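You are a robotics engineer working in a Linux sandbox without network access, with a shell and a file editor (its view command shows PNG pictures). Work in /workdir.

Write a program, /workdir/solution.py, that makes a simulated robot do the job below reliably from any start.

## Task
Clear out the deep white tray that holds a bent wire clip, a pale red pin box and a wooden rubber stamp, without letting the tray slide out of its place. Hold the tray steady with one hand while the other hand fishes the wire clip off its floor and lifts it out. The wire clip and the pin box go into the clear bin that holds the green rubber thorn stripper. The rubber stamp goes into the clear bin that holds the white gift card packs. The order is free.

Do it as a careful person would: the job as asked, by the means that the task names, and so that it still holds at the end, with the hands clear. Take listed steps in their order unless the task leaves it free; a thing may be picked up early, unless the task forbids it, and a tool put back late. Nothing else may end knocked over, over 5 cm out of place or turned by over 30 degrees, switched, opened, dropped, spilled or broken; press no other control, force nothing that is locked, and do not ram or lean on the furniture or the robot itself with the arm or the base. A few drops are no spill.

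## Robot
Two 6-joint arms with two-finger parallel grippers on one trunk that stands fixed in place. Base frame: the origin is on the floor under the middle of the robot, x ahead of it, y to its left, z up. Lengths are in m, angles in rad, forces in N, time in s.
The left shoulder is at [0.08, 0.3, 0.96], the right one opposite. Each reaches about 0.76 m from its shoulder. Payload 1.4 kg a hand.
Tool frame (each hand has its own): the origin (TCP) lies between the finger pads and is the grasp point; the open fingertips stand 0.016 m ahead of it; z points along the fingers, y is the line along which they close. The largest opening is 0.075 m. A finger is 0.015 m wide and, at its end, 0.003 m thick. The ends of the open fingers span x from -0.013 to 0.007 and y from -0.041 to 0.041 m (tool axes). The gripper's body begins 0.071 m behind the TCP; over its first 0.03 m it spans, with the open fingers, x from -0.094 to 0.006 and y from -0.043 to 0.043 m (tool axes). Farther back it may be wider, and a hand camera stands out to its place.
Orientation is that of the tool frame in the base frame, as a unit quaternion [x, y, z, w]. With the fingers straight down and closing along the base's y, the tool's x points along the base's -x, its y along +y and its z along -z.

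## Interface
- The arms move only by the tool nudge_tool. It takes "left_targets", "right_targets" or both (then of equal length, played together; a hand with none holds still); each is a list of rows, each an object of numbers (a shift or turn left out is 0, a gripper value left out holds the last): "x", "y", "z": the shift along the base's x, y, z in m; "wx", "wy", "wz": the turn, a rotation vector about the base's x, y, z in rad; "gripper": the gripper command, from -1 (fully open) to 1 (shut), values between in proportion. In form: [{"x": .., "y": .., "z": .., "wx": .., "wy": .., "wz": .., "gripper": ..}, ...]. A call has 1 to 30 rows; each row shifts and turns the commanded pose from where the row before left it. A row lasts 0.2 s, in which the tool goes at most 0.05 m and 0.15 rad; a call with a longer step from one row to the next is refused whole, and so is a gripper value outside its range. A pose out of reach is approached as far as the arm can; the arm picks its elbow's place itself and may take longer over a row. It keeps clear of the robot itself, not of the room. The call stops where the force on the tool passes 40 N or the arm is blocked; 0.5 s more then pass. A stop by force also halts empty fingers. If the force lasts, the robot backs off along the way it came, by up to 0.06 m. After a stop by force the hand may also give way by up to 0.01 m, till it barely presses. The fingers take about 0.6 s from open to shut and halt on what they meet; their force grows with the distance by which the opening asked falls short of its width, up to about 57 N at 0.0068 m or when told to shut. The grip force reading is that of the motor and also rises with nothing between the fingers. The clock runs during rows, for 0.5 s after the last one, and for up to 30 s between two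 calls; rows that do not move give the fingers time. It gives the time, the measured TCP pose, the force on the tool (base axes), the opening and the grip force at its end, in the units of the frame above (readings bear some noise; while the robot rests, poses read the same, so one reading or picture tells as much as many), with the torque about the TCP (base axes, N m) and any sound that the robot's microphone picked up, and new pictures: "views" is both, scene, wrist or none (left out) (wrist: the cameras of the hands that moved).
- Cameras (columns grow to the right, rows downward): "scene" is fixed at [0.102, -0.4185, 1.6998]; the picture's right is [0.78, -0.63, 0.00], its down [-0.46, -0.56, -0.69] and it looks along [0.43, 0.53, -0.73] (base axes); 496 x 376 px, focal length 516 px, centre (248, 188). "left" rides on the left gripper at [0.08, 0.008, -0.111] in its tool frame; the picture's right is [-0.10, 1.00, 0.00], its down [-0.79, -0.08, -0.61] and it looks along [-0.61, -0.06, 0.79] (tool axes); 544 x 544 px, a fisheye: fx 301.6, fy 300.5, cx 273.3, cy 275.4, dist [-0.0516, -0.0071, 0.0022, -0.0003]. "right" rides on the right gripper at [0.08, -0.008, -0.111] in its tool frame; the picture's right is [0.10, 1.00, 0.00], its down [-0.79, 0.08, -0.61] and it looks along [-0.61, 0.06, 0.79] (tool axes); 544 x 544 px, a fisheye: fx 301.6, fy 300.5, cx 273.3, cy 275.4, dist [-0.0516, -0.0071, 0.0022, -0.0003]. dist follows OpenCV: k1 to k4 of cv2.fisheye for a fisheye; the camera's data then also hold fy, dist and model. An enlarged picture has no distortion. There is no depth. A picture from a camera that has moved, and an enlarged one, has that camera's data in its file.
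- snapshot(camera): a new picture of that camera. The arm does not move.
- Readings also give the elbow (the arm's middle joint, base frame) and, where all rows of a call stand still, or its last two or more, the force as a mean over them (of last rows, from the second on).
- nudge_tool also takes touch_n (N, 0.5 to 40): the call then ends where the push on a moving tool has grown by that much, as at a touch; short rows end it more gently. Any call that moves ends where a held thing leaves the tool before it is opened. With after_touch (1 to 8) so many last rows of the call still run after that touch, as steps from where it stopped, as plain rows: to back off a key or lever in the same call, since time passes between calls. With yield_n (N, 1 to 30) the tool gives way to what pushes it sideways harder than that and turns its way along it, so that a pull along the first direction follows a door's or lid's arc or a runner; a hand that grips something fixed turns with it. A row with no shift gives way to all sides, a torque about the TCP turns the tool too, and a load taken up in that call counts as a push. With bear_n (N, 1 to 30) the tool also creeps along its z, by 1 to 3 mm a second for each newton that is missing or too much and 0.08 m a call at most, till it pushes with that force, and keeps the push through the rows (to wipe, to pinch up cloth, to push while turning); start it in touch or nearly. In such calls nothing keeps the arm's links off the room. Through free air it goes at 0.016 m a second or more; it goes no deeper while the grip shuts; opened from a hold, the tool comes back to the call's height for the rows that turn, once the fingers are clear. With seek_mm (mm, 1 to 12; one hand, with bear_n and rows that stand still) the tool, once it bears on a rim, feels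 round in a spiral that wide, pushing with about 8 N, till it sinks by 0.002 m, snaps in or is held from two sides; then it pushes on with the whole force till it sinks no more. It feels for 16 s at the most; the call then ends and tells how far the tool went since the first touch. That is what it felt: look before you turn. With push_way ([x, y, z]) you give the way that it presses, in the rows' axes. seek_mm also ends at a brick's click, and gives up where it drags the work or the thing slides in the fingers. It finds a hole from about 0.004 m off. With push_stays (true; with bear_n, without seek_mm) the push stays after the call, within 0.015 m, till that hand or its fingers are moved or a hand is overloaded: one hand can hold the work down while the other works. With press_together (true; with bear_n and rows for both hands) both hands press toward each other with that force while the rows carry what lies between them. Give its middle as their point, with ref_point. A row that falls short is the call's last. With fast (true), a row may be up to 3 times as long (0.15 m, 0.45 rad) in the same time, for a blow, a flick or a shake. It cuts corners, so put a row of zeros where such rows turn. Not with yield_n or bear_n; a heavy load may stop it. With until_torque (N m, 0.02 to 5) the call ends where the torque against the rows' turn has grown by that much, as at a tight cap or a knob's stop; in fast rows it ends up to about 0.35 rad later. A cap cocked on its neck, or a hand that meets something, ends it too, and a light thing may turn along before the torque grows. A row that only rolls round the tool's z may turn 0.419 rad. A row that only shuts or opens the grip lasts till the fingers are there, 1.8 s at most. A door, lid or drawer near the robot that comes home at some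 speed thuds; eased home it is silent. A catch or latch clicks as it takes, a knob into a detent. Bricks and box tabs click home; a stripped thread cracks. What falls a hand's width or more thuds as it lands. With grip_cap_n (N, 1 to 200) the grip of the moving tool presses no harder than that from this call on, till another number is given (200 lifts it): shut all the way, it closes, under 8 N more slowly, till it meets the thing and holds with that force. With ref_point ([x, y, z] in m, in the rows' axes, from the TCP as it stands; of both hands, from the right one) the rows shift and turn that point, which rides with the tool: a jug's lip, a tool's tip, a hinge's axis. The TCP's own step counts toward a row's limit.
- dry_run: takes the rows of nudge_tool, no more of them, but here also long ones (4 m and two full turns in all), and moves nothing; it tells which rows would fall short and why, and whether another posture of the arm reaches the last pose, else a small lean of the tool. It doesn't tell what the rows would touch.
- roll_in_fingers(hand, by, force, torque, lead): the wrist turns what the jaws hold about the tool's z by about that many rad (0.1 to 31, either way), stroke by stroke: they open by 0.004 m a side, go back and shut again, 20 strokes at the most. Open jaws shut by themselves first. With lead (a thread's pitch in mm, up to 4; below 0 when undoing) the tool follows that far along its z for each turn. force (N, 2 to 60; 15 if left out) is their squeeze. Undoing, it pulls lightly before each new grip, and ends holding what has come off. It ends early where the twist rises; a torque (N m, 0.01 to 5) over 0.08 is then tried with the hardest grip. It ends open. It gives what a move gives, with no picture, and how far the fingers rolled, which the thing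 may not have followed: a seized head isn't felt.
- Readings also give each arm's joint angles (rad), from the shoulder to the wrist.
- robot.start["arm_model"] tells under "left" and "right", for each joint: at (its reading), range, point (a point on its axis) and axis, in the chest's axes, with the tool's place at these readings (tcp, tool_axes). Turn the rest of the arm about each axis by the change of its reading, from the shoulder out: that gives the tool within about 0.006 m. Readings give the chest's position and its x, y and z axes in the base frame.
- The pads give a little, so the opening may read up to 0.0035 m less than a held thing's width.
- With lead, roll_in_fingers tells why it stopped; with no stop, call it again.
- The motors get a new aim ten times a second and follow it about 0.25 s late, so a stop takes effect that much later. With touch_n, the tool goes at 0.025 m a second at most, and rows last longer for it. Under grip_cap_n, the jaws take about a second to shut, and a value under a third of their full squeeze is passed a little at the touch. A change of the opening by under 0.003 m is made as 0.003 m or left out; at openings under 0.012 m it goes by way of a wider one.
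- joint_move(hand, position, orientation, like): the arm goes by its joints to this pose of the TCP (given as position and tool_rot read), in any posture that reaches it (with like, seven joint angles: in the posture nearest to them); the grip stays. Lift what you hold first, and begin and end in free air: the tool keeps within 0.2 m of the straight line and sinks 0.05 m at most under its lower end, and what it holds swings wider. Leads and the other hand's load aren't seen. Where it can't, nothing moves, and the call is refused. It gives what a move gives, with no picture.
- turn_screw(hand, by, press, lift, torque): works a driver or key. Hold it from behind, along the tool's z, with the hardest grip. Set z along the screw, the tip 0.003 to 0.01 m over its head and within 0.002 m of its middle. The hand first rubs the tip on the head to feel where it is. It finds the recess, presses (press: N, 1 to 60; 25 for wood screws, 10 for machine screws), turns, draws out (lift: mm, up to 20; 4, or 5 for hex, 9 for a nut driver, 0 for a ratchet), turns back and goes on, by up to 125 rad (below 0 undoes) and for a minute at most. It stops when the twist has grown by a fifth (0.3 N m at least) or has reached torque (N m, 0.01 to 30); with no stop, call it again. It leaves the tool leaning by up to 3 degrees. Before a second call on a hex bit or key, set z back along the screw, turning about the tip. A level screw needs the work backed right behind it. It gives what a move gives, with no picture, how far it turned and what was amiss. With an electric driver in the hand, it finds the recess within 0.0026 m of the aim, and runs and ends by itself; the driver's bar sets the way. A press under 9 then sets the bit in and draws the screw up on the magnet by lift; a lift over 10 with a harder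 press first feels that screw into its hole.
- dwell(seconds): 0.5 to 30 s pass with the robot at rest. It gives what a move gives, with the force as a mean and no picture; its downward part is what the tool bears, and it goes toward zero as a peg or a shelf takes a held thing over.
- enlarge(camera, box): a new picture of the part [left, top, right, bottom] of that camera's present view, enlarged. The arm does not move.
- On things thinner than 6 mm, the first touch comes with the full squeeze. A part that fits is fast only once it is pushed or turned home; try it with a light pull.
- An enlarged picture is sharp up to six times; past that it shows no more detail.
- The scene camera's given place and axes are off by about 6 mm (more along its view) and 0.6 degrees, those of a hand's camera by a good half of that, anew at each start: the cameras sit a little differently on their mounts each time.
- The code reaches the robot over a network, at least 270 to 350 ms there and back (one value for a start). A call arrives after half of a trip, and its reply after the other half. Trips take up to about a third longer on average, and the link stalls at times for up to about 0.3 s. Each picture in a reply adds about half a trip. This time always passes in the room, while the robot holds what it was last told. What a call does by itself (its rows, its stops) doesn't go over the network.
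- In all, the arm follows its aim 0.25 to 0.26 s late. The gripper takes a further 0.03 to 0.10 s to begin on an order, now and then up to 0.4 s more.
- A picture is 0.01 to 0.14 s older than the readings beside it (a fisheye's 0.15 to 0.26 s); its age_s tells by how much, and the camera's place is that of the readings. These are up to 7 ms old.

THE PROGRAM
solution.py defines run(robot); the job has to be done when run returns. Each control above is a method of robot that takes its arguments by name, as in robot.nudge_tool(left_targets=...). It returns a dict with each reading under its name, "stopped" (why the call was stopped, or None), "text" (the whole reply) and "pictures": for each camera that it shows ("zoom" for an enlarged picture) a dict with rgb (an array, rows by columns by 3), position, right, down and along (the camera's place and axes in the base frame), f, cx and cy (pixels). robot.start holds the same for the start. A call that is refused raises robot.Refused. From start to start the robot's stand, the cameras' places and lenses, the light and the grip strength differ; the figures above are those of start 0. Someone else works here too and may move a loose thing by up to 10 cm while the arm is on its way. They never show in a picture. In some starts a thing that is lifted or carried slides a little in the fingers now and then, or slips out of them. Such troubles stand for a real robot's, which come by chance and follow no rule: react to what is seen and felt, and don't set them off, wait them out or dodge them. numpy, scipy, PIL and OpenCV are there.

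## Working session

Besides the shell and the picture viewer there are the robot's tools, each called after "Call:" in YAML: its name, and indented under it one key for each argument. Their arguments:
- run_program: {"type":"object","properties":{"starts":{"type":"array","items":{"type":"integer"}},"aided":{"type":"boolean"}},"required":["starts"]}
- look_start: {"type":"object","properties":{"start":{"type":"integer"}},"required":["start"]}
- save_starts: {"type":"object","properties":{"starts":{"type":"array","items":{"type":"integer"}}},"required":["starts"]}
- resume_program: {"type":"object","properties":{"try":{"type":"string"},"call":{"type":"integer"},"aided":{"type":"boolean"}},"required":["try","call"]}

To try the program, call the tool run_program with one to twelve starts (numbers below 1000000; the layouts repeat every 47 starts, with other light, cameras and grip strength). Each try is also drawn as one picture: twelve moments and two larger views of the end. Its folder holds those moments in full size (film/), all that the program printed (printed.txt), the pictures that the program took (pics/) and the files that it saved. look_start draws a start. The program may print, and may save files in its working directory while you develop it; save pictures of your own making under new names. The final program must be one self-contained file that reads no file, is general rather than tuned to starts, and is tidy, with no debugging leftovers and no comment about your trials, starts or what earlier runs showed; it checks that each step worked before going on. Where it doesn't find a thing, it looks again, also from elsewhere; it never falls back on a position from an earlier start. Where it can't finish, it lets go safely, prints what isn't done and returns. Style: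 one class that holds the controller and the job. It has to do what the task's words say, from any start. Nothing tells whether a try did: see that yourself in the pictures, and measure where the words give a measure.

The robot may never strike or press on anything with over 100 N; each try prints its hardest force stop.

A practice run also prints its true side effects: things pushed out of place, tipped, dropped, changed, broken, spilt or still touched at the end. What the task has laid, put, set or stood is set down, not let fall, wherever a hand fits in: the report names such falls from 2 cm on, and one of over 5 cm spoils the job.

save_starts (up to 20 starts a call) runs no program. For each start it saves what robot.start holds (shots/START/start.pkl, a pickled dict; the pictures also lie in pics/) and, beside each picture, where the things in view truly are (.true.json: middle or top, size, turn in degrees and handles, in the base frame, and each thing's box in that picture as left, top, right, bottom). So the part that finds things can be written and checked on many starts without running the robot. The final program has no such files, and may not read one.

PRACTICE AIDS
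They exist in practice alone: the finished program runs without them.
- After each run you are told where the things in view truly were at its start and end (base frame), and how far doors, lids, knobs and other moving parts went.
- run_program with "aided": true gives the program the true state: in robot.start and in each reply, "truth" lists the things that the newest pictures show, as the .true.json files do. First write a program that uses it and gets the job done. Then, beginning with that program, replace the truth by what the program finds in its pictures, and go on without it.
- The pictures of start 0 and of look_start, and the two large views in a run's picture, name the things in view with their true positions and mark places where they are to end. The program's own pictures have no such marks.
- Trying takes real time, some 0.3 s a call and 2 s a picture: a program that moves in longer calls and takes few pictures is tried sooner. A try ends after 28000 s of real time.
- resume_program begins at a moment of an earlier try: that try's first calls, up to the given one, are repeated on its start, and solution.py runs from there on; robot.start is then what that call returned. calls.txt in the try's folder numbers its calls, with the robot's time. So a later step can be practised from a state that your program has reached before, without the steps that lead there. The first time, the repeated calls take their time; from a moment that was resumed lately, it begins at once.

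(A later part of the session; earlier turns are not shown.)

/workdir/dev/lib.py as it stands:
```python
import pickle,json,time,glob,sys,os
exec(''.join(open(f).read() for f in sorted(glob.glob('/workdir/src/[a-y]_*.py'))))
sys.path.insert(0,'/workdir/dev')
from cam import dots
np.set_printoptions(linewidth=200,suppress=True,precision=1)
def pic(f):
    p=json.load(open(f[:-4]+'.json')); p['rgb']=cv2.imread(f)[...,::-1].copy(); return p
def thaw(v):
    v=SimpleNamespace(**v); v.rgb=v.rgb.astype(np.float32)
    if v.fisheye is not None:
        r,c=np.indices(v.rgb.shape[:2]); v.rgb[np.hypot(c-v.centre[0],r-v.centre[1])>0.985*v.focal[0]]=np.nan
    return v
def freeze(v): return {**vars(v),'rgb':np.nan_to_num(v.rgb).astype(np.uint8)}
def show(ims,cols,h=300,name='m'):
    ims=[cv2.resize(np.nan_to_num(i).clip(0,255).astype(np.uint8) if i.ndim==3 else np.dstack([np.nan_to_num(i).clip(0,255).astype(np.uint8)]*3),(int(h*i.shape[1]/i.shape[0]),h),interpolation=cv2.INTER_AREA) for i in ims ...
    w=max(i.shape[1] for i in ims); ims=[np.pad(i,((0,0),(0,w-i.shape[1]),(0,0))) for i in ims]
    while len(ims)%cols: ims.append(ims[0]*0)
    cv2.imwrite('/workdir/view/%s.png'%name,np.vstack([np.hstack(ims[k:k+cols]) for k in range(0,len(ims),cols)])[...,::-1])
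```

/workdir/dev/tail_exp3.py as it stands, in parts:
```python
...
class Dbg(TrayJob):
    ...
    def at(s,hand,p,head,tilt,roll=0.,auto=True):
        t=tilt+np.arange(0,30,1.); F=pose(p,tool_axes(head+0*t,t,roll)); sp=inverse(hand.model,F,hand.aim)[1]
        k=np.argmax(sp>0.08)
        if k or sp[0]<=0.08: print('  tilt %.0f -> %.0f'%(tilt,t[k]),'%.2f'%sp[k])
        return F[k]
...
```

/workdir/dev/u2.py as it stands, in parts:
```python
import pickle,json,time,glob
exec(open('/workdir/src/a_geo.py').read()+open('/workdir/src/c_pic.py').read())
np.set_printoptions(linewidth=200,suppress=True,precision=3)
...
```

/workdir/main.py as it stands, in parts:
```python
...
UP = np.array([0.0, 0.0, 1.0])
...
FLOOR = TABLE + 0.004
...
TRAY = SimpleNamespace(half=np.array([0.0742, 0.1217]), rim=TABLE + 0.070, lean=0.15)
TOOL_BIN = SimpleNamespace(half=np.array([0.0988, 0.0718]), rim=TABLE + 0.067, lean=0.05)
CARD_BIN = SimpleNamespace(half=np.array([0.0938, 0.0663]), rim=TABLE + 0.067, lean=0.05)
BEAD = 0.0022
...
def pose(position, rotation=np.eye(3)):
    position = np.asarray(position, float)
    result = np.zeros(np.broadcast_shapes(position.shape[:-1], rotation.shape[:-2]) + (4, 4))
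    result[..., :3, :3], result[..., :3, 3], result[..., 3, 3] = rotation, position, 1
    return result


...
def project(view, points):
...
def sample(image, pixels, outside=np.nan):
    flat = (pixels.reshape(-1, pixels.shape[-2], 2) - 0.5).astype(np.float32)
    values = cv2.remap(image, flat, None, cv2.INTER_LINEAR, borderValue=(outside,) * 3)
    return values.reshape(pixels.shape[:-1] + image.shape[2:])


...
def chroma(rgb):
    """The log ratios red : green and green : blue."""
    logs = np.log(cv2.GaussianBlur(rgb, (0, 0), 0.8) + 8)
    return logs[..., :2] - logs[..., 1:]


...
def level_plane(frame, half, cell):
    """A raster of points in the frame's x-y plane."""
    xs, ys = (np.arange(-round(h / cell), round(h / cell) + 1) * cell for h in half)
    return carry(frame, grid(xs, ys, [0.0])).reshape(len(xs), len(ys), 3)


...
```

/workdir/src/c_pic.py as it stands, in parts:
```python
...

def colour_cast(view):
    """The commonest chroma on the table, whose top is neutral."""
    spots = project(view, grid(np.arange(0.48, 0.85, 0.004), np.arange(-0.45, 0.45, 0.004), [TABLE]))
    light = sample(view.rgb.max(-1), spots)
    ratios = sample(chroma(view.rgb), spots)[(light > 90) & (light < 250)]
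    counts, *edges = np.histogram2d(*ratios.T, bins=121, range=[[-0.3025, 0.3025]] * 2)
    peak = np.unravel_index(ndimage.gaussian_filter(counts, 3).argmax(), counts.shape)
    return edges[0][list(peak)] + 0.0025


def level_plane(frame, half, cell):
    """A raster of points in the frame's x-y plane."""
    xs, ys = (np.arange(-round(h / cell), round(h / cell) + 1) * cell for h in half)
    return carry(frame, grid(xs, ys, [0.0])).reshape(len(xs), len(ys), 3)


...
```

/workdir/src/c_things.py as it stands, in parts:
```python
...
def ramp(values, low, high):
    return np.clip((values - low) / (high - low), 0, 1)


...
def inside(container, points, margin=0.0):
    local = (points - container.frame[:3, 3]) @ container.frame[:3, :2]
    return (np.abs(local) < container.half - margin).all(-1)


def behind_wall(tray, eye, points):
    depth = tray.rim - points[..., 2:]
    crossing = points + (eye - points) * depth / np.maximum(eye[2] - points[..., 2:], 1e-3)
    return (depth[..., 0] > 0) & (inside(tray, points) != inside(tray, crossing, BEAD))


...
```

Call:
run_program:
  starts: [7,8,10,12,14,19,20,22,24]

```text
start 7: the program ran to its end; ended at 65 s after 28 calls; force stops 0; side effects: none; picture: runs/010_start7/film.png
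truly, at the start (base frame, m): rubber stamp middle [0.54, -0.105, 0.943], turned 0.0 degrees; card bin middle [0.56, -0.235, 0.934], turned 90.0 degrees; ribbon tray middle [0.54, -0.03, 0.936], turned 90.0 degrees; bent wire clip middle [0.547, 0.025, 0.913], turned 90.0 degrees; tool bin middle [0.56, 0.185, 0.934], turned 90.0 degrees; pin box middle [0.54, -0.045, 0.924], turned 0.0 degrees; lace roll middle [0.488, 0.225, 0.921], turned 89.0 degrees; gold ring middle [0.529, -0.279, 0.912], turned -150.0 degrees; gold ring middle [0.527, -0.256, 0.909], turned 150.0 degrees; gold ring middle [0.528, -0.265, 0.915], turned -90.0 degrees; gold ring middle [0.529, -0.256, 0.912], turned -130.0 degrees; ring tub middle [0.54, -0.267, 0.926], turned 90.0 degrees; gold ring middle [0.552, -0.27, 0.915], turned -110.0 degrees; gold ring middle [0.551, -0.256, 0.912], turned -170.0 degrees; gift card pack middle [0.54, -0.228, 0.942], turned 90.0 degrees; gift card pack middle [0.54, -0.211, 0.947], turned 90.0 degrees
truly, at the end (base frame, m): rubber stamp middle [0.54, -0.105, 0.943], turned 0.0 degrees; card bin middle [0.56, -0.235, 0.934], turned 90.0 degrees; ribbon tray middle [0.54, -0.03, 0.936], turned 90.0 degrees; bent wire clip middle [0.547, 0.025, 0.913], turned 90.0 degrees; tool bin middle [0.56, 0.185, 0.934], turned 90.0 degrees; pin box middle [0.54, -0.045, 0.924], turned 0.0 degrees; lace roll middle [0.488, 0.225, 0.921], turned 89.0 degrees; gold ring middle [0.528, -0.265, 0.915], turned -90.0 degrees; gold ring middle [0.529, -0.279, 0.912], turned -150.0 degrees; gold ring middle [0.527, -0.279, 0.909], turned 130.0 degrees; gift card pack middle [0.54, -0.228, 0.942], turned 90.0 degrees; gold ring middle [0.529, -0.256, 0.912], turned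 -130.0 degrees; gold ring middle [0.527, -0.256, 0.909], turned 150.0 degrees; ring tub middle [0.54, -0.267, 0.926], turned 90.0 degrees; gift card pack middle [0.54, -0.211, 0.947], turned 90.0 degrees; gold ring middle [0.552, -0.27, 0.915], turned -110.0 degrees
r101/32 r87/6 r113/6 r26/0 r51/2 l95/29 l98/6 l108/1 l22/0 l48/2

start 8: the program ran to its end; ended at 70 s after 28 calls; force stops 0; side effects: none; picture: runs/010_start8/film.png
truly, at the start (base frame, m): rubber stamp middle [0.54, -0.055, 0.943], turned 0.0 degrees; card bin middle [0.56, -0.185, 0.934], turned 90.0 degrees; ribbon tray middle [0.54, 0.02, 0.936], turned 90.0 degrees; bent wire clip middle [0.547, 0.075, 0.913], turned 90.0 degrees; tool bin middle [0.56, 0.235, 0.934], turned 90.0 degrees; pin box middle [0.54, 0.005, 0.924], turned 0.0 degrees; lace roll middle [0.488, 0.275, 0.921], turned 89.0 degrees; gold ring middle [0.529, -0.229, 0.912], turned -150.0 degrees; gold ring middle [0.528, -0.215, 0.915], turned -90.0 degrees; gold ring middle [0.529, -0.206, 0.912], turned -130.0 degrees; ring tub middle [0.54, -0.217, 0.926], turned 90.0 degrees; thorn stripper middle [0.549, 0.236, 0.906], turned 89.0 degrees; gold ring middle [0.552, -0.22, 0.915], turned -110.0 degrees; gold ring middle [0.551, -0.206, 0.912], turned -170.0 degrees; gift card pack middle [0.54, -0.178, 0.942], turned 90.0 degrees; stub wire bundle middle [0.584, 0.293, 0.909], turned 90.0 degrees
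truly, at the end (base frame, m): rubber stamp middle [0.54, -0.055, 0.943], turned 0.0 degrees; card bin middle [0.56, -0.185, 0.934], turned 90.0 degrees; ribbon tray middle [0.54, 0.02, 0.936], turned 90.0 degrees; bent wire clip middle [0.547, 0.075, 0.913], turned 90.0 degrees; tool bin middle [0.56, 0.235, 0.934], turned 90.0 degrees; pin box middle [0.54, 0.005, 0.924], turned 0.0 degrees; lace roll middle [0.488, 0.275, 0.921], turned 89.0 degrees; gold ring middle [0.529, -0.229, 0.912], turned -150.0 degrees; gold ring middle [0.528, -0.215, 0.915], turned -90.0 degrees; ring tub middle [0.54, -0.217, 0.926], turned 90.0 degrees; gold ring middle [0.529, -0.206, 0.912], turned -130.0 degrees; gold ring middle [0.527, -0.206, 0.909], turned 150.0 degrees; thorn stripper middle [0.549, 0.236, 0.906], turned 89.0 degrees; gift card pack middle [0.54, -0.178, 0.942], turned 90.0 degrees; gold ring middle [0.551, -0.229, 0.912], turned 170.0 degrees; gold ring middle [0.552, -0.22, 0.915], turned -110.0 degrees
r91/13 r91/4 r113/1 r25/0 r46/1 l102/17 l98/6 l106/0 l23/1 l53/3

start 10: the program ran to its end; ended at 68 s after 28 calls; force stops 0; side effects: none; picture: runs/010_start10/film.png
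truly, at the start (base frame, m): rubber stamp middle [0.54, -0.105, 0.943], turned 0.0 degrees; card bin middle [0.56, -0.235, 0.934], turned 90.0 degrees; ribbon tray middle [0.54, -0.03, 0.936], turned 90.0 degrees; bent wire clip middle [0.547, 0.025, 0.913], turned 90.0 degrees; tool bin middle [0.56, 0.185, 0.934], turned 90.0 degrees; pin box middle [0.54, -0.045, 0.924], turned 0.0 degrees; lace roll middle [0.488, 0.225, 0.921], turned 89.0 degrees; gold ring middle [0.528, -0.265, 0.915], turned -90.0 degrees; gold ring middle [0.529, -0.256, 0.912], turned -130.0 degrees; ring tub middle [0.54, -0.267, 0.926], turned 90.0 degrees; gold ring middle [0.552, -0.27, 0.915], turned -110.0 degrees; gold ring middle [0.551, -0.256, 0.912], turned -170.0 degrees; gift card pack middle [0.54, -0.228, 0.942], turned 90.0 degrees; gift card pack middle [0.54, -0.211, 0.947], turned 90.0 degrees; thorn stripper middle [0.549, 0.186, 0.906], turned 89.0 degrees; stub wire bundle middle [0.584, 0.243, 0.909], turned 90.0 degrees
truly, at the end (base frame, m): rubber stamp middle [0.54, -0.105, 0.943], turned 0.0 degrees; card bin middle [0.56, -0.235, 0.934], turned 90.0 degrees; ribbon tray middle [0.54, -0.03, 0.936], turned 90.0 degrees; bent wire clip middle [0.547, 0.025, 0.913], turned 90.0 degrees; tool bin middle [0.56, 0.185, 0.934], turned 90.0 degrees; pin box middle [0.54, -0.045, 0.924], turned 0.0 degrees; lace roll middle [0.488, 0.225, 0.921], turned 89.0 degrees; gold ring middle [0.528, -0.265, 0.915], turned -90.0 degrees; gold ring middle [0.529, -0.279, 0.912], turned -150.0 degrees; gold ring middle [0.527, -0.279, 0.909], turned 130.0 degrees; gold ring middle [0.529, -0.256, 0.912], turned -130.0 degrees; gift card pack middle [0.54, -0.228, 0.942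], turned 90.0 degrees; gold ring middle [0.527, -0.256, 0.909], turned 150.0 degrees; ring tub middle [0.54, -0.267, 0.926], turned 90.0 degrees; gift card pack middle [0.54, -0.211, 0.947], turned 90.0 degrees; gold ring middle [0.551, -0.279, 0.912], turned 170.0 degrees
r101/19 r78/3 r116/1 r26/0 r54/4 l105/14 l104/4 l112/1 l24/0 l48/3

start 12: the program ran to its end; ended at 70 s after 28 calls; force stops 0; side effects: none; picture: runs/010_start12/film.png
truly, at the start (base frame, m): rubber stamp middle [0.54, -0.005, 0.943], turned 0.0 degrees; card bin middle [0.56, -0.135, 0.934], turned 90.0 degrees; ribbon tray middle [0.54, 0.07, 0.936], turned 90.0 degrees; bent wire clip middle [0.547, 0.125, 0.913], turned 90.0 degrees; tool bin middle [0.56, 0.285, 0.934], turned 90.0 degrees; pin box middle [0.54, 0.055, 0.924], turned 0.0 degrees; gold ring middle [0.527, -0.179, 0.909], turned 130.0 degrees; gold ring middle [0.529, -0.179, 0.912], turned -150.0 degrees; lace roll middle [0.488, 0.325, 0.921], turned 89.0 degrees; gold ring middle [0.528, -0.165, 0.915], turned -90.0 degrees; gold ring middle [0.527, -0.156, 0.909], turned 150.0 degrees; gold ring middle [0.529, -0.156, 0.912], turned -130.0 degrees; gold ring middle [0.551, -0.179, 0.912], turned 170.0 degrees; ring tub middle [0.54, -0.167, 0.926], turned 90.0 degrees; gold ring middle [0.552, -0.17, 0.915], turned -110.0 degrees; key bunch middle [0.603, -0.251, 0.908], turned 0.0 degrees
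truly, at the end (base frame, m): rubber stamp middle [0.54, -0.005, 0.943], turned 0.0 degrees; card bin middle [0.56, -0.135, 0.934], turned 90.0 degrees; ribbon tray middle [0.54, 0.07, 0.936], turned 90.0 degrees; bent wire clip middle [0.547, 0.125, 0.913], turned 90.0 degrees; tool bin middle [0.56, 0.285, 0.934], turned 90.0 degrees; pin box middle [0.54, 0.055, 0.924], turned 0.0 degrees; lace roll middle [0.488, 0.325, 0.921], turned 89.0 degrees; thorn stripper middle [0.549, 0.286, 0.906], turned 89.0 degrees; gold ring middle [0.529, -0.179, 0.912], turned -150.0 degrees; gold ring middle [0.528, -0.165, 0.915], turned -90.0 degrees; ring tub middle [0.54, -0.167, 0.926], turned 90.0 degrees; gold ring middle [0.529, -0.156, 0.912], turned -130.0 degrees; gold ring middle [0.527, -0.156, 0.909], turned 150.0 degrees; gold ring middle [0.551, -0.179, 0.912], turned 170.0 degrees; gold ring middle [0.553, -0.179, 0.909], turned 90.0 degrees; gold ring middle [0.552, -0.17, 0.915], turned -110.0 degrees
r95/7 r82/3 r109/1 r19/1 r44/1 l93/11 l86/4 l106/1 l23/0 l51/3

start 14: the program ran to its end; ended at 64 s after 28 calls; force stops 0; side effects: none; picture: runs/010_start14/film.png
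truly, at the start (base frame, m): rubber stamp middle [0.54, -0.055, 0.943], turned 0.0 degrees; card bin middle [0.56, -0.185, 0.934], turned 90.0 degrees; ribbon tray middle [0.54, 0.02, 0.936], turned 90.0 degrees; bent wire clip middle [0.547, 0.075, 0.913], turned 90.0 degrees; tool bin middle [0.56, 0.235, 0.934], turned 90.0 degrees; pin box middle [0.54, 0.005, 0.924], turned 0.0 degrees; lace roll middle [0.488, 0.275, 0.921], turned 89.0 degrees; gold ring middle [0.528, -0.215, 0.915], turned -90.0 degrees; gold ring middle [0.529, -0.206, 0.912], turned -130.0 degrees; ring tub middle [0.54, -0.217, 0.926], turned 90.0 degrees; thorn stripper middle [0.549, 0.236, 0.906], turned 89.0 degrees; gold ring middle [0.552, -0.22, 0.915], turned -110.0 degrees; gold ring middle [0.551, -0.206, 0.912], turned -170.0 degrees; gift card pack middle [0.54, -0.178, 0.942], turned 90.0 degrees; gift card pack middle [0.54, -0.161, 0.947], turned 90.0 degrees; stub wire bundle middle [0.584, 0.293, 0.909], turned 90.0 degrees
truly, at the end (base frame, m): rubber stamp middle [0.54, -0.055, 0.943], turned 0.0 degrees; card bin middle [0.56, -0.185, 0.934], turned 90.0 degrees; ribbon tray middle [0.54, 0.02, 0.936], turned 90.0 degrees; bent wire clip middle [0.547, 0.075, 0.913], turned 90.0 degrees; tool bin middle [0.56, 0.235, 0.934], turned 90.0 degrees; pin box middle [0.54, 0.005, 0.924], turned 0.0 degrees; lace roll middle [0.488, 0.275, 0.921], turned 89.0 degrees; gold ring middle [0.529, -0.229, 0.912], turned -150.0 degrees; gold ring middle [0.528, -0.215, 0.915], turned -90.0 degrees; ring tub middle [0.54, -0.217, 0.926], turned 90.0 degrees; gold ring middle [0.529, -0.206, 0.912], turned -130.0 degrees; thorn stripper middle [0.549, 0.236, 0.906],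 turned 89.0 degrees; gold ring middle [0.527, -0.206, 0.909], turned 150.0 degrees; gift card pack middle [0.54, -0.178, 0.942], turned 90.0 degrees; gold ring middle [0.551, -0.229, 0.912], turned 170.0 degrees; gold ring middle [0.552, -0.22, 0.915], turned -110.0 degrees
r93/14 r92/4 r113/1 r25/1 r41/3 l97/19 l92/12 l104/1 l23/1 l52/3

start 19: the program ran to its end; ended at 66 s after 28 calls; force stops 0; side effects: none; picture: runs/010_start19/film.png
truly, at the start (base frame, m): rubber stamp middle [0.54, -0.105, 0.943], turned 0.0 degrees; card bin middle [0.56, -0.235, 0.934], turned 90.0 degrees; ribbon tray middle [0.54, -0.03, 0.936], turned 90.0 degrees; bent wire clip middle [0.547, 0.025, 0.913], turned 90.0 degrees; tool bin middle [0.56, 0.185, 0.934], turned 90.0 degrees; pin box middle [0.54, -0.045, 0.924], turned 0.0 degrees; lace roll middle [0.488, 0.225, 0.921], turned 89.0 degrees; gold ring middle [0.527, -0.256, 0.909], turned 150.0 degrees; gold ring middle [0.528, -0.265, 0.915], turned -90.0 degrees; gold ring middle [0.529, -0.256, 0.912], turned -130.0 degrees; ring tub middle [0.54, -0.267, 0.926], turned 90.0 degrees; gift card pack middle [0.54, -0.228, 0.942], turned 90.0 degrees; gift card pack middle [0.54, -0.211, 0.947], turned 90.0 degrees; thorn stripper middle [0.549, 0.186, 0.906], turned 89.0 degrees; stub wire bundle middle [0.584, 0.243, 0.909], turned 90.0 degrees; key bunch middle [0.603, -0.351, 0.908], turned 0.0 degrees
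truly, at the end (base frame, m): rubber stamp middle [0.54, -0.105, 0.943], turned 0.0 degrees; card bin middle [0.56, -0.235, 0.934], turned 90.0 degrees; ribbon tray middle [0.54, -0.03, 0.936], turned 90.0 degrees; bent wire clip middle [0.547, 0.025, 0.913], turned 90.0 degrees; tool bin middle [0.56, 0.185, 0.934], turned 90.0 degrees; pin box middle [0.54, -0.045, 0.924], turned 0.0 degrees; lace roll middle [0.488, 0.225, 0.921], turned 89.0 degrees; gold ring middle [0.528, -0.265, 0.915], turned -90.0 degrees; gold ring middle [0.529, -0.279, 0.912], turned -150.0 degrees; gift card pack middle [0.54, -0.228, 0.942], turned 90.0 degrees; ring tub middle [0.54, -0.267, 0.926], turned 90.0 degrees; gift card pack middle [0.54, -0.211, 0.947], turned 90.0 degrees; gold ring middle [0.552, -0.27, 0.915], turned -110.0 degrees; thorn stripper middle [0.549, 0.186, 0.906], turned 89.0 degrees; stub wire bundle middle [0.584, 0.243, 0.909], turned 90.0 degrees; key bunch middle [0.603, -0.351, 0.908], turned 0.0 degrees
truly, parts that move: split ring turns from -110 (shut) to 110 (open) degrees: -0.4 at the start, -0.4 to -0.4 on the way, -0.4 at the end; door key turns from -150 (shut) to 150 (open) degrees: 0 at the start, 0 to 0 on the way, 0 at the end; door key turns from -150 (shut) to 150 (open) degrees: 0 at the start, 0 to 0 on the way, 0 at the end
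r97/15 r93/6 r112/2 r33/1 r49/1 l86/10 l89/3 l106/1 l24/0 l44/5

start 20: the program ran to its end; ended at 64 s after 28 calls; force stops 0; side effects: none; picture: runs/010_start20/film.png
truly, at the start (base frame, m): rubber stamp middle [0.54, -0.055, 0.943], turned 0.0 degrees; card bin middle [0.56, -0.185, 0.934], turned 90.0 degrees; ribbon tray middle [0.54, 0.02, 0.936], turned 90.0 degrees; bent wire clip middle [0.547, 0.075, 0.913], turned 90.0 degrees; tool bin middle [0.56, 0.235, 0.934], turned 90.0 degrees; pin box middle [0.54, 0.005, 0.924], turned 0.0 degrees; lace roll middle [0.488, 0.275, 0.921], turned 89.0 degrees; gold ring middle [0.528, -0.215, 0.915], turned -90.0 degrees; gold ring middle [0.529, -0.206, 0.912], turned -130.0 degrees; thorn stripper middle [0.549, 0.236, 0.906], turned 89.0 degrees; ring tub middle [0.54, -0.217, 0.926], turned 90.0 degrees; gold ring middle [0.551, -0.229, 0.912], turned 170.0 degrees; gold ring middle [0.551, -0.206, 0.912], turned -170.0 degrees; gift card pack middle [0.54, -0.178, 0.942], turned 90.0 degrees; stub wire bundle middle [0.584, 0.293, 0.909], turned 90.0 degrees; gift card pack middle [0.54, -0.161, 0.947], turned 90.0 degrees
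truly, at the end (base frame, m): rubber stamp middle [0.54, -0.055, 0.943], turned 0.0 degrees; card bin middle [0.56, -0.185, 0.934], turned 90.0 degrees; ribbon tray middle [0.54, 0.02, 0.936], turned 90.0 degrees; bent wire clip middle [0.547, 0.075, 0.913], turned 90.0 degrees; tool bin middle [0.56, 0.235, 0.934], turned 90.0 degrees; pin box middle [0.54, 0.005, 0.924], turned 0.0 degrees; lace roll middle [0.488, 0.275, 0.921], turned 89.0 degrees; gold ring middle [0.529, -0.229, 0.912], turned -150.0 degrees; gold ring middle [0.527, -0.229, 0.909], turned 130.0 degrees; gold ring middle [0.528, -0.215, 0.915], turned -90.0 degrees; ring tub middle [0.54, -0.217, 0.926], turned 90.0 degrees; gold ring middle [0.529, -0.206, 0.912], turned -130.0 degrees; gold ring middle [0.527, -0.206, 0.909], turned 150.0 degrees; gift card pack middle [0.54, -0.178, 0.942], turned 90.0 degrees; thorn stripper middle [0.549, 0.236, 0.906], turned 89.0 degrees; gold ring middle [0.551, -0.229, 0.912], turned 170.0 degrees
r93/16 r75/3 r113/3 r26/0 r46/3 l97/12 l100/5 l108/1 l30/1 l47/2

start 22: the program ran to its end; ended at 65 s after 28 calls; force stops 0; side effects: none; picture: runs/010_start22/film.png
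truly, at the start (base frame, m): rubber stamp middle [0.54, -0.105, 0.943], turned 0.0 degrees; card bin middle [0.56, -0.235, 0.934], turned 90.0 degrees; ribbon tray middle [0.54, -0.03, 0.936], turned 90.0 degrees; bent wire clip middle [0.547, 0.025, 0.913], turned 90.0 degrees; tool bin middle [0.56, 0.185, 0.934], turned 90.0 degrees; pin box middle [0.54, -0.045, 0.924], turned 0.0 degrees; lace roll middle [0.488, 0.225, 0.921], turned 89.0 degrees; gold ring middle [0.527, -0.256, 0.909], turned 150.0 degrees; gold ring middle [0.528, -0.265, 0.915], turned -90.0 degrees; gold ring middle [0.529, -0.256, 0.912], turned -130.0 degrees; ring tub middle [0.54, -0.267, 0.926], turned 90.0 degrees; gold ring middle [0.552, -0.27, 0.915], turned -110.0 degrees; gold ring middle [0.551, -0.256, 0.912], turned -170.0 degrees; gift card pack middle [0.54, -0.228, 0.942], turned 90.0 degrees; gift card pack middle [0.54, -0.211, 0.947], turned 90.0 degrees; thorn stripper middle [0.549, 0.186, 0.906], turned 89.0 degrees
truly, at the end (base frame, m): rubber stamp middle [0.54, -0.105, 0.943], turned 0.0 degrees; card bin middle [0.56, -0.235, 0.934], turned 90.0 degrees; ribbon tray middle [0.54, -0.03, 0.936], turned 90.0 degrees; bent wire clip middle [0.547, 0.025, 0.913], turned 90.0 degrees; tool bin middle [0.56, 0.185, 0.934], turned 90.0 degrees; pin box middle [0.54, -0.045, 0.924], turned 0.0 degrees; lace roll middle [0.488, 0.225, 0.921], turned 89.0 degrees; gold ring middle [0.528, -0.265, 0.915], turned -90.0 degrees; gold ring middle [0.529, -0.279, 0.912], turned -150.0 degrees; gift card pack middle [0.54, -0.228, 0.942], turned 90.0 degrees; gold ring middle [0.527, -0.279, 0.909], turned 130.0 degrees; gold ring middle [0.529, -0.256, 0.912],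 turned -130.0 degrees; gold ring middle [0.527, -0.256, 0.909], turned 150.0 degrees; gift card pack middle [0.54, -0.211, 0.947], turned 90.0 degrees; ring tub middle [0.54, -0.267, 0.926], turned 90.0 degrees; gold ring middle [0.552, -0.27, 0.915], turned -110.0 degrees
r102/14 r102/8 r114/1 r26/1 r52/2 l88/5 l101/5 l104/3 l24/0 l37/0

start 24: the program ran to its end; ended at 68 s after 28 calls; force stops 0; side effects: none; picture: runs/010_start24/film.png
truly, at the start (base frame, m): rubber stamp middle [0.54, -0.005, 0.943], turned 0.0 degrees; card bin middle [0.56, -0.135, 0.934], turned 90.0 degrees; ribbon tray middle [0.54, 0.07, 0.936], turned 90.0 degrees; bent wire clip middle [0.547, 0.125, 0.913], turned 90.0 degrees; tool bin middle [0.56, 0.285, 0.934], turned 90.0 degrees; pin box middle [0.54, 0.055, 0.924], turned 0.0 degrees; gold ring middle [0.527, -0.179, 0.909], turned 130.0 degrees; gold ring middle [0.529, -0.179, 0.912], turned -150.0 degrees; lace roll middle [0.488, 0.325, 0.921], turned 89.0 degrees; gold ring middle [0.528, -0.165, 0.915], turned -90.0 degrees; gold ring middle [0.527, -0.156, 0.909], turned 150.0 degrees; gold ring middle [0.529, -0.156, 0.912], turned -130.0 degrees; ring tub middle [0.54, -0.167, 0.926], turned 90.0 degrees; gold ring middle [0.552, -0.17, 0.915], turned -110.0 degrees; key bunch middle [0.603, -0.251, 0.908], turned 0.0 degrees; gold ring middle [0.551, -0.156, 0.912], turned -170.0 degrees
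truly, at the end (base frame, m): rubber stamp middle [0.54, -0.005, 0.943], turned 0.0 degrees; card bin middle [0.56, -0.135, 0.934], turned 90.0 degrees; ribbon tray middle [0.54, 0.07, 0.936], turned 90.0 degrees; bent wire clip middle [0.547, 0.125, 0.913], turned 90.0 degrees; tool bin middle [0.56, 0.285, 0.934], turned 90.0 degrees; pin box middle [0.54, 0.055, 0.924], turned 0.0 degrees; lace roll middle [0.488, 0.325, 0.921], turned 89.0 degrees; thorn stripper middle [0.549, 0.286, 0.906], turned 89.0 degrees; ring tub middle [0.54, -0.167, 0.926], turned 90.0 degrees; gold ring middle [0.529, -0.156, 0.912], turned -130.0 degrees; gift card pack middle [0.54, -0.128, 0.942], turned 90.0 degrees; stub wire bundle middle [0.584, 0.343, 0.909], turned 90.0 degrees; gift card pack middle [0.54, -0.111, 0.947], turned 90.0 degrees; key bunch middle [0.603, -0.251, 0.908], turned 0.0 degrees; wire paddle middle [0.612, 0.285, 0.912], turned 89.0 degrees; chalkboard tag middle [0.628, 0.276, 0.916], turned 89.0 degrees
truly, parts that move: door key turns from -150 (shut) to 150 (open) degrees: 0 at the start, 0 to 0 on the way, 0 at the end
r99/8 r92/6 r116/2 r19/0 r45/2 l93/21 l79/10 l105/2 l25/1 l60/4
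```

```bash
cd /workdir; cat >> dev/lib.py <<'E'

def load(run):
    L=pickle.load(open('/workdir/runs/%s/log.pkl'%run,'rb'))
    d=SimpleNamespace(**L)
    for k in('whole','scene','left','right'): setattr(d,k+'s',[thaw(v[2]) for v in L['views'] if v[0]==k])
    d.tray=SimpleNamespace(**vars(TRAY),frame=L['tray']); d.tool=SimpleNamespace(**vars(TOOL_BIN),frame=L['tool']); d.card=SimpleNamespace(**vars(CARD_BIN),frame=L['card'])
    return d
RUNS=['009_start3']+['010_start%d'%k for k in (7,8,10,12,14,19,20,22,24)]
E
cat > dev/v5.py <<'E'
exec(open('/workdir/dev/lib.py').read())
ims=[]
for r in RUNS[::2]+RUNS[7:8]:
    d=load(r)
    for b,vs in ((d.card,[d.scenes[2]]+d.rights[1:3]),(d.tool,[d.scenes[1],d.lefts[2]])):
        P=level_plane(pose([*b.frame[:2,3],.92]),(.12,.1),.001)
        for v in vs:
            px=project(v,P); c=chroma(v.rgb)-v.cast
            c=cv2.GaussianBlur(np.nan_to_num(c),(0,0),1.5)
            ims.append(sample(v.rgb,px)[::-1,::-1]); ims.append(sample(np.float32(c[...,1]*1500+100),px)[::-1,::-1])
show(ims,10,220)
E
python3 dev/v5.py
```

```text
(no output)
```

View /workdir/view/m.png

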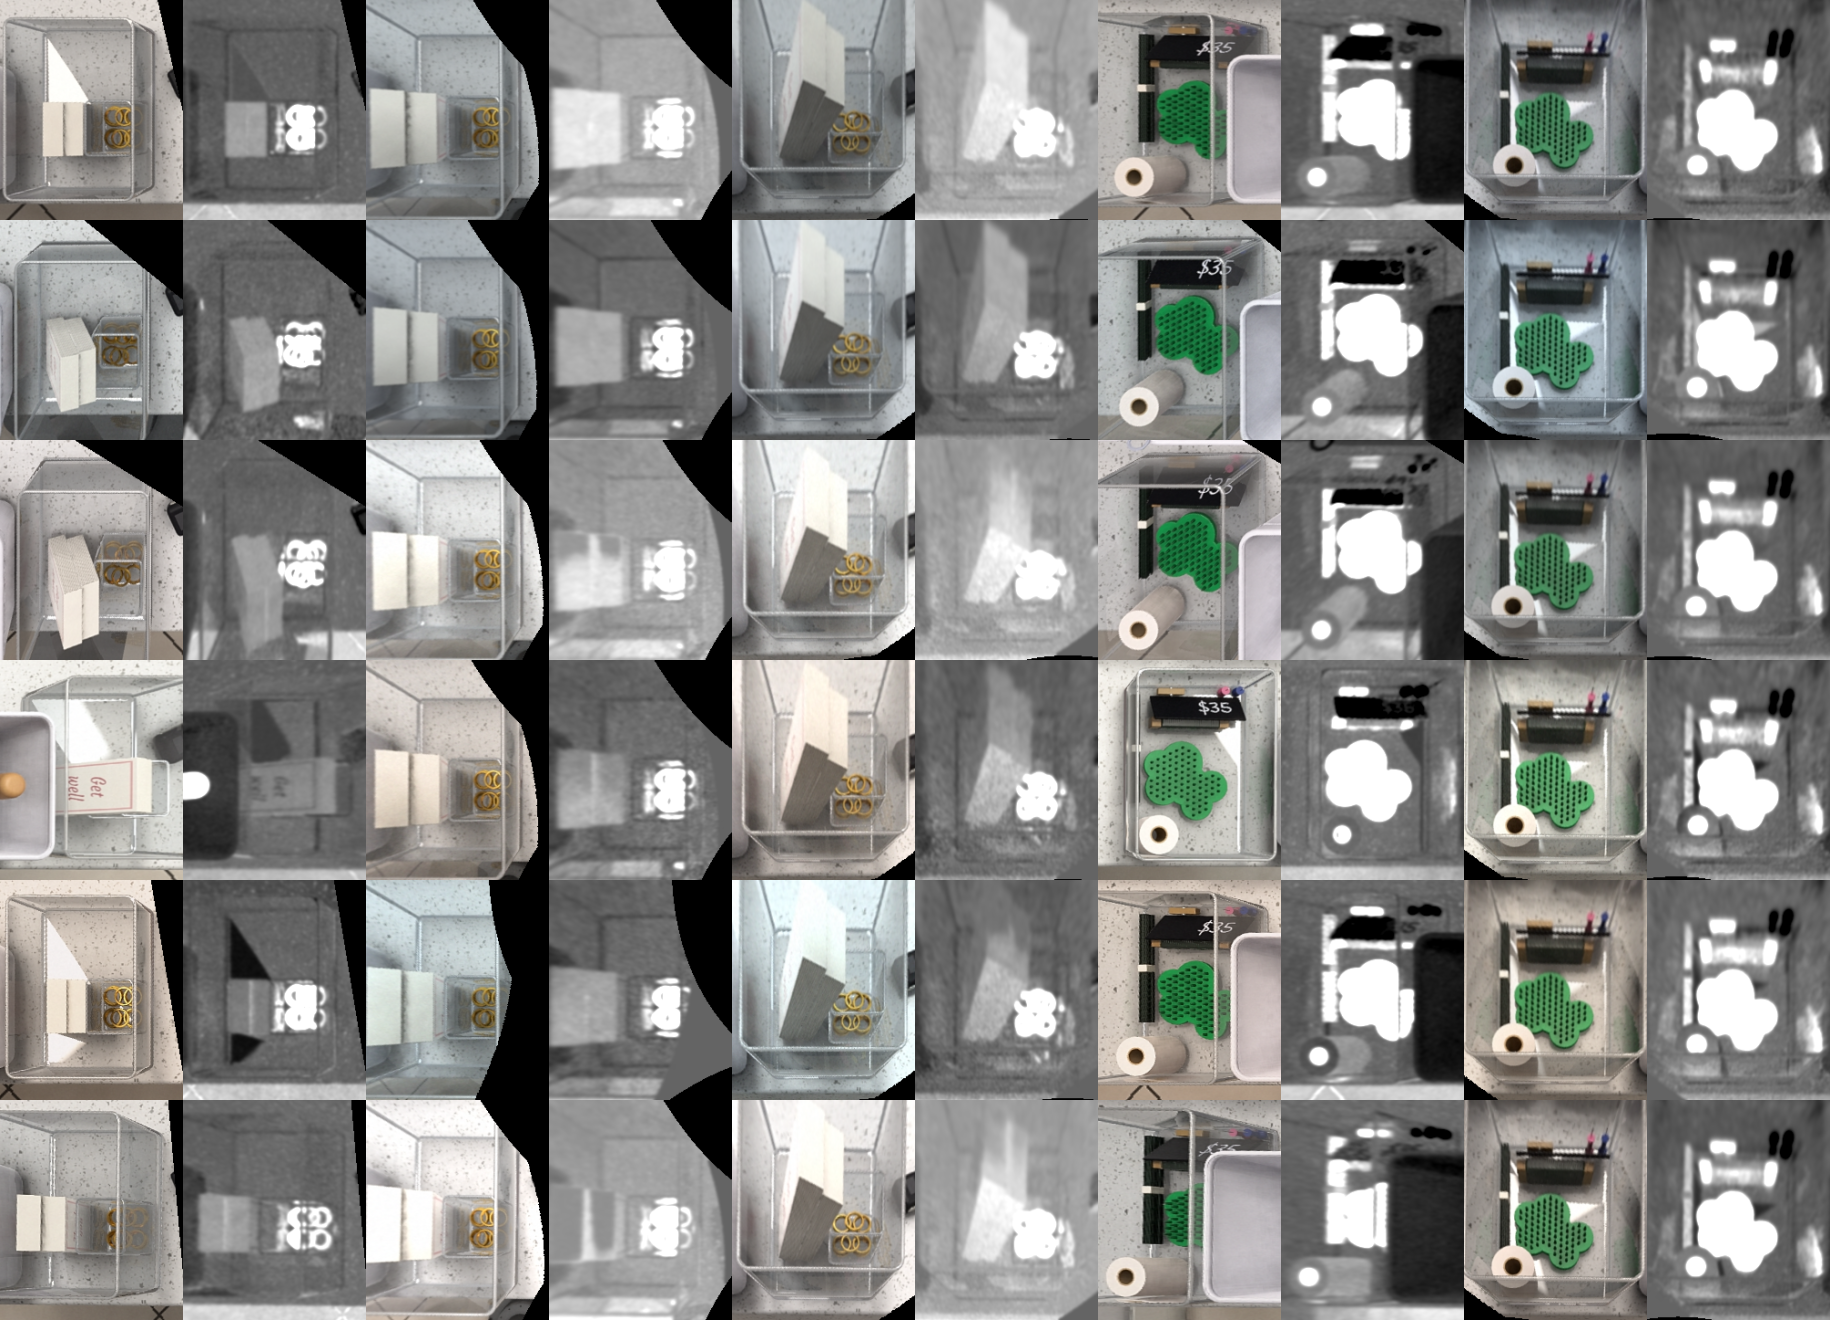

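```bash
cd /workdir; python3 - <<'E'
s=open('src/c_pic.py').read()
a=s.index('def colour_cast'); b=s.index('def level_plane')
s=s[:a]+'''def bare_table(view, spots):
    """The commonest chroma and the typical brightness at these spots of the table, whose top is neutral."""
    pixels = project(view, spots)
    light = sample(view.rgb.max(-1), pixels)
    usable = (light > 70) & (light < 245)
    counts, *edges = np.histogram2d(*sample(chroma(view.rgb), pixels)[usable].T, 121, [[-0.3025, 0.3025]] * 2)
    peak = np.unravel_index(ndimage.gaussian_filter(counts, 2).argmax(), counts.shape)
    return edges[0][list(peak)] + 0.0025


'''+s[b:]
s=s.replace('def bare_table','def colour_cast').replace('The commonest chroma and the typical brightness at','The commonest chroma at')
open('src/c_pic.py','w').write(s)
E
cat >> src/c_things.py <<'E'
def contents_of(container, views, tray):
    """Points of whatever stands in a clear bin: the room that no view sees through to bare or green ground."""
    heights = np.arange(FLOOR + 0.003, container.rim + 0.028, 0.003)
    floor = level_plane(pose([*container.frame[:2, 3], 0], container.frame[:3, :3]), container.half - 0.004, 0.0015)
    room = floor + heights[:, None, None, None] * UP
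    free = np.zeros(room.shape[:-1])
    for view in views:
        hidden = behind_wall(tray, view.frame[:3, 3], room, -BEAD)
        spots = room[0][~hidden[0]]
        gray = view.rgb.mean(-1)
        rg, gb = np.moveaxis(cv2.GaussianBlur(chroma(view.rgb) - colour_cast(view, spots), (0, 0), 1.5), -1, 0)
        level = np.nanpercentile(sample(gray, project(view, spots)), 60)
        bare = ramp(np.abs(gb), 0.03, 0.018) * ramp(np.abs(rg), 0.05, 0.03) * ramp(gray / level, 0.5, 0.65)
        bare *= cv2.dilate(view.rgb.max(-1), np.ones((3, 3))) < 240
        bare = np.nan_to_num(np.maximum(bare, ramp(-rg, 0.15, 0.3))).astype(np.float32)
        free += sample(cv2.GaussianBlur(bare, (0, 0), 1.5), project(view, room), 0) * ~hidden
    solid = ndimage.binary_opening(np.pad(free < 0.6, 1, "edge"), np.ones((2, 3, 3)))[1:-1, 1:-1, 1:-1]
    return room[solid]


E
python3 - <<'E'
s=open('/workdir/src/c_things.py').read()
s=s.replace("def behind_wall(tray, eye, points):","def behind_wall(tray, eye, points, margin=BEAD):").replace("inside(tray, crossing, BEAD)","inside(tray, crossing, margin)")
open('/workdir/src/c_things.py','w').write(s)
E
cat > dev/v6.py <<'E'
exec(open('/workdir/dev/lib.py').read())
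ims=[]
for r in RUNS:
    d=load(r)
    for b,vs in ((d.card,[d.scenes[2]]+d.rights[:4]),(d.tool,[d.scenes[1]]+d.lefts[:4])):
        for sel in ((0,2,3),(0,1,2,3),(0,1,2,3,4),(2,3,4)):
            t0=time.time();P=contents_of(b,[vs[k] for k in sel],d.tray)
            H=np.zeros((141,105)); c=np.round((P[:,:2]-b.frame[:2,3])/.0015).astype(int)+[70,52]
            np.maximum.at(H,(c[:,0],c[:,1]),P[:,2]-FLOOR)
            ims.append(cv2.applyColorMap((H/.095*255).astype(np.uint8),cv2.COLORMAP_JET)[::-1,::-1,::-1].astype(float))
print(time.time()-t0)
show(ims,16,170)
E
python3 dev/v6.py
```

```text
0.30754661560058594
```

View /workdir/view/m.png

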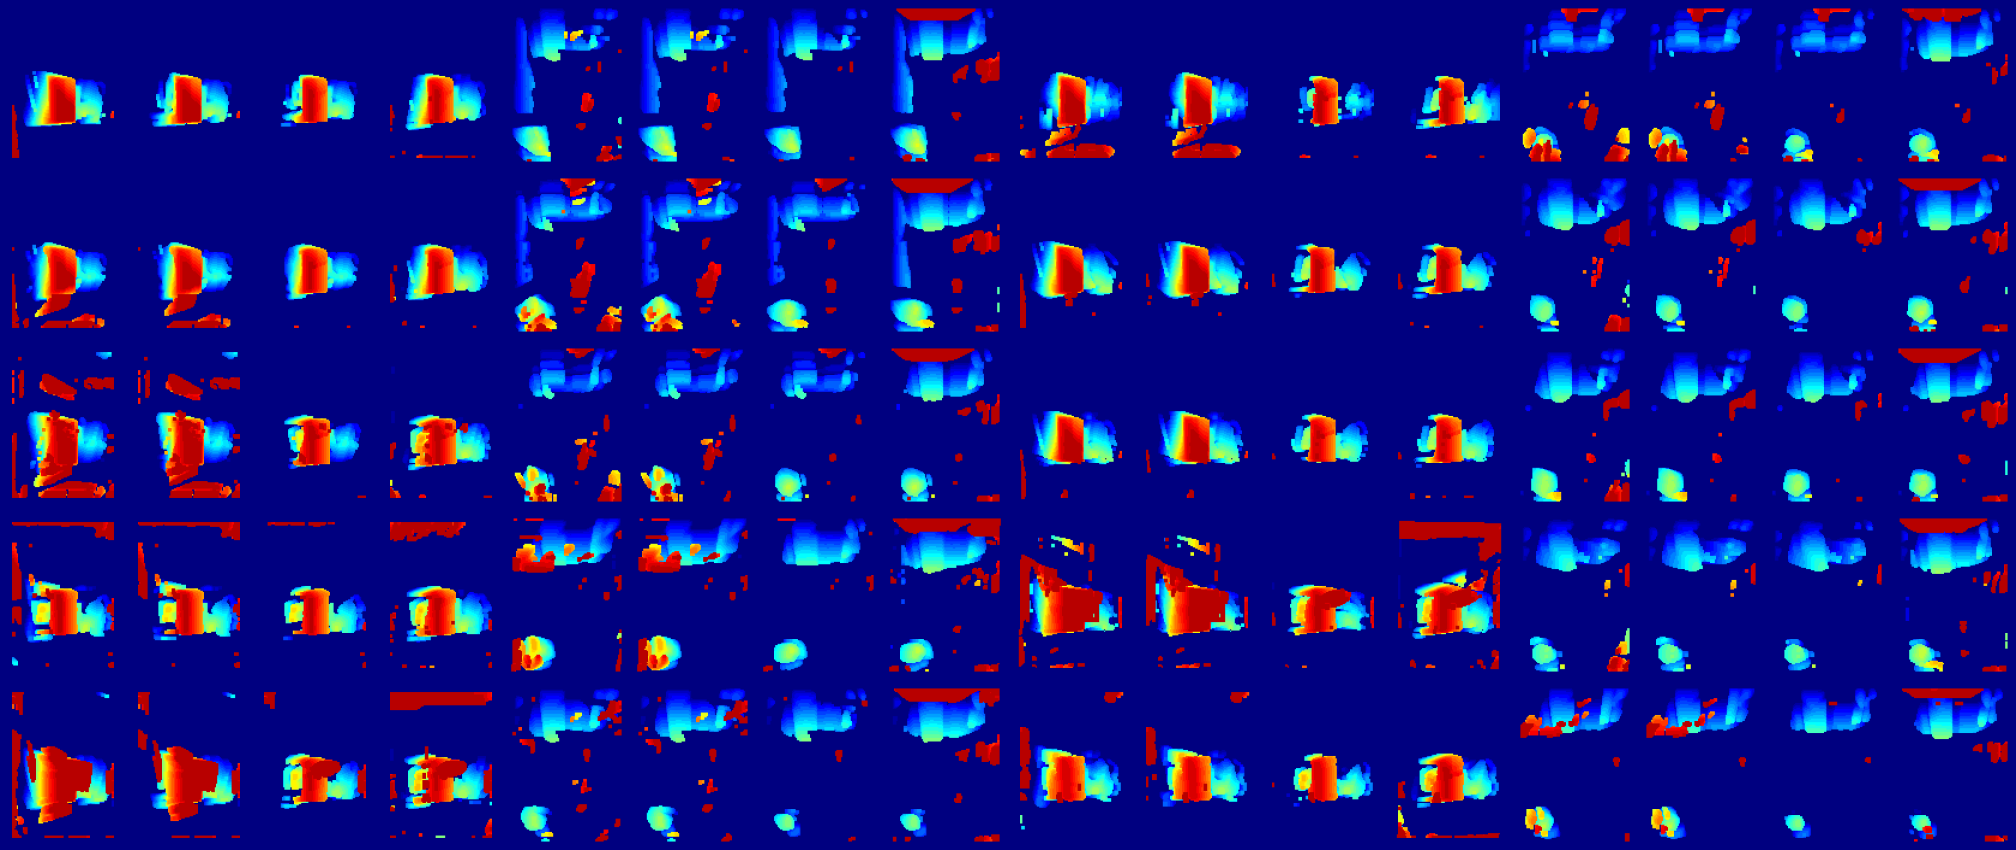

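```bash
cd /workdir; python3 - <<'E'
s=open('/workdir/src/c_things.py').read()
s=s.replace("np.maximum(bare, ramp(-rg, 0.15, 0.3))","np.maximum(bare, ramp(-rg, 0.4, 0.6))")
s=s.replace("""    return room[solid]
""","""    parts = ndimage.label(solid)[0]
    return room[solid & np.isin(parts, parts[:3])]
""")
s=s.replace("free < 0.6","free < 0.8")
open('/workdir/src/c_things.py','w').write(s)
s=open('/workdir/dev/v6.py').read()
s=s.replace("((0,2,3),(0,1,2,3),(0,1,2,3,4),(2,3,4))","((0,1,2,3,4),)").replace("show(ims,16,170)","show(ims,10,240)")
open('/workdir/dev/v6.py','w').write(s)
E
python3 dev/v6.py
```

```text
0.44570446014404297
```

View /workdir/view/m.png

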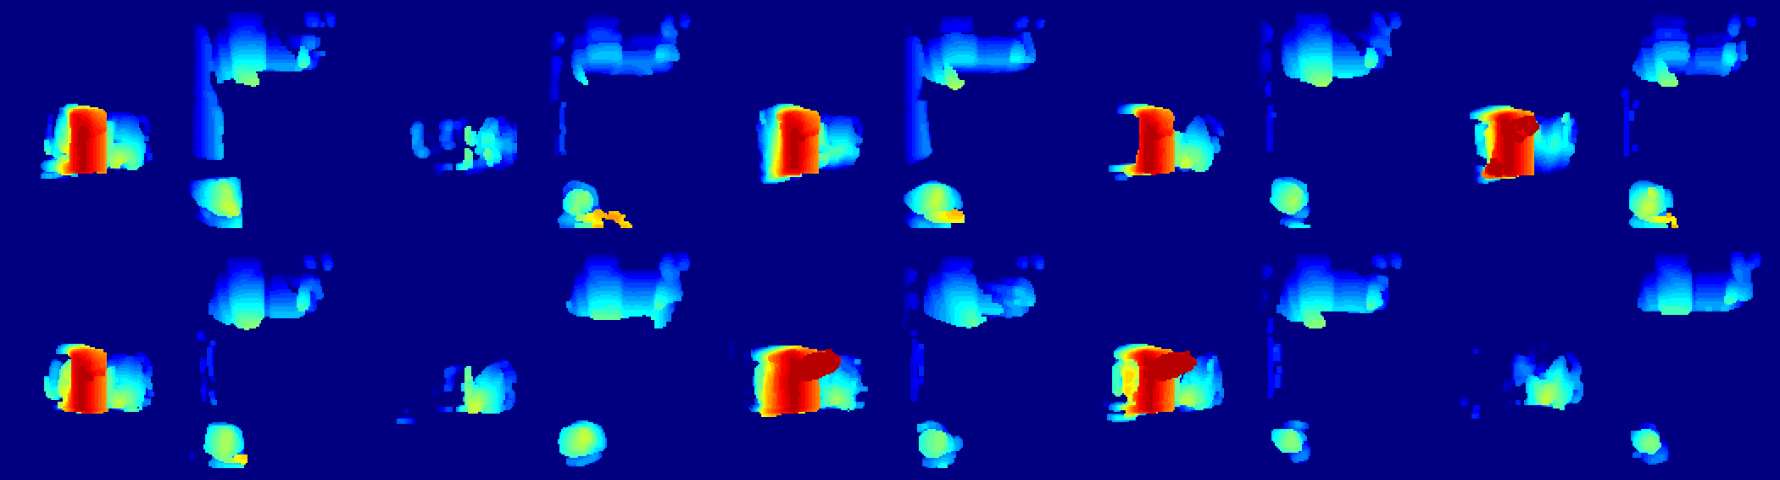

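```bash
cd /workdir; cat > dev/v7.py <<'E'
exec(open('/workdir/dev/lib.py').read())
def contents(container, views, tray, g=(0.03,0.018), thr=.8, vol=4e-6, blur=1.5):
    heights = np.arange(FLOOR + 0.003, container.rim + 0.028, 0.003)
    floor = level_plane(pose([*container.frame[:2, 3], 0], container.frame[:3, :3]), container.half - 0.004, 0.0015)
    room = floor + heights[:, None, None, None] * UP
    free = np.zeros(room.shape[:-1])
    for view in views:
        hidden = behind_wall(tray, view.frame[:3, 3], room, -BEAD)
        spots = room[0][~hidden[0]]
        gray = view.rgb.mean(-1)
        rg, gb = np.moveaxis(cv2.GaussianBlur(chroma(view.rgb) - colour_cast(view, spots), (0, 0), blur), -1, 0)
        level = np.nanpercentile(sample(gray, project(view, spots)), 60)
        bare = ramp(gb, *g) * ramp(-gb,.05,.03)* ramp(np.abs(rg), 0.05, 0.03) * ramp(gray / level, 0.5, 0.65)
        bare *= cv2.dilate(view.rgb.max(-1), np.ones((3, 3))) < 240
        bare = np.nan_to_num(np.maximum(bare, ramp(-rg, 0.4, 0.6))).astype(np.float32)
        free += sample(cv2.GaussianBlur(bare, (0, 0), 1.5), project(view, room), 0) * ~hidden
    out=[]
    for t in thr:
        solid = ndimage.binary_opening(np.pad(free < t, 1, "edge"), np.ones((2, 3, 3)))[1:-1, 1:-1, 1:-1]
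        parts = ndimage.label(solid)[0]
        keep=np.isin(parts, parts[:3])|(np.bincount(parts.ravel())[parts]*.003*.0015**2>vol)
        out.append(room[solid & keep])
    return out
D=[load(r) for r in RUNS]
ims=[]
TH=(.8,1.3)
for g in ((.03,.018),(.022,.008)):
  rows=[[] for t in TH]
  for d in D:
    for b,vs in ((d.card,[d.scenes[2]]+d.rights[:4]),(d.tool,[d.scenes[1]]+d.lefts[:4])):
        for row,P in zip(rows,contents(b,vs,d.tray,g,TH)):
            H=np.zeros((141,105)); c=np.round((P[:,:2]-b.frame[:2,3])/.0015).astype(int)+[70,52]
            np.maximum.at(H,(c[:,0],c[:,1]),P[:,2]-FLOOR)
            row.append(cv2.applyColorMap((H/.095*255).astype(np.uint8),cv2.COLORMAP_JET)[::-1,::-1,::-1].astype(float))
  for row in rows: ims+=row
show(ims,20,141)
E
python3 dev/v7.py
```

```text
(no output)
```

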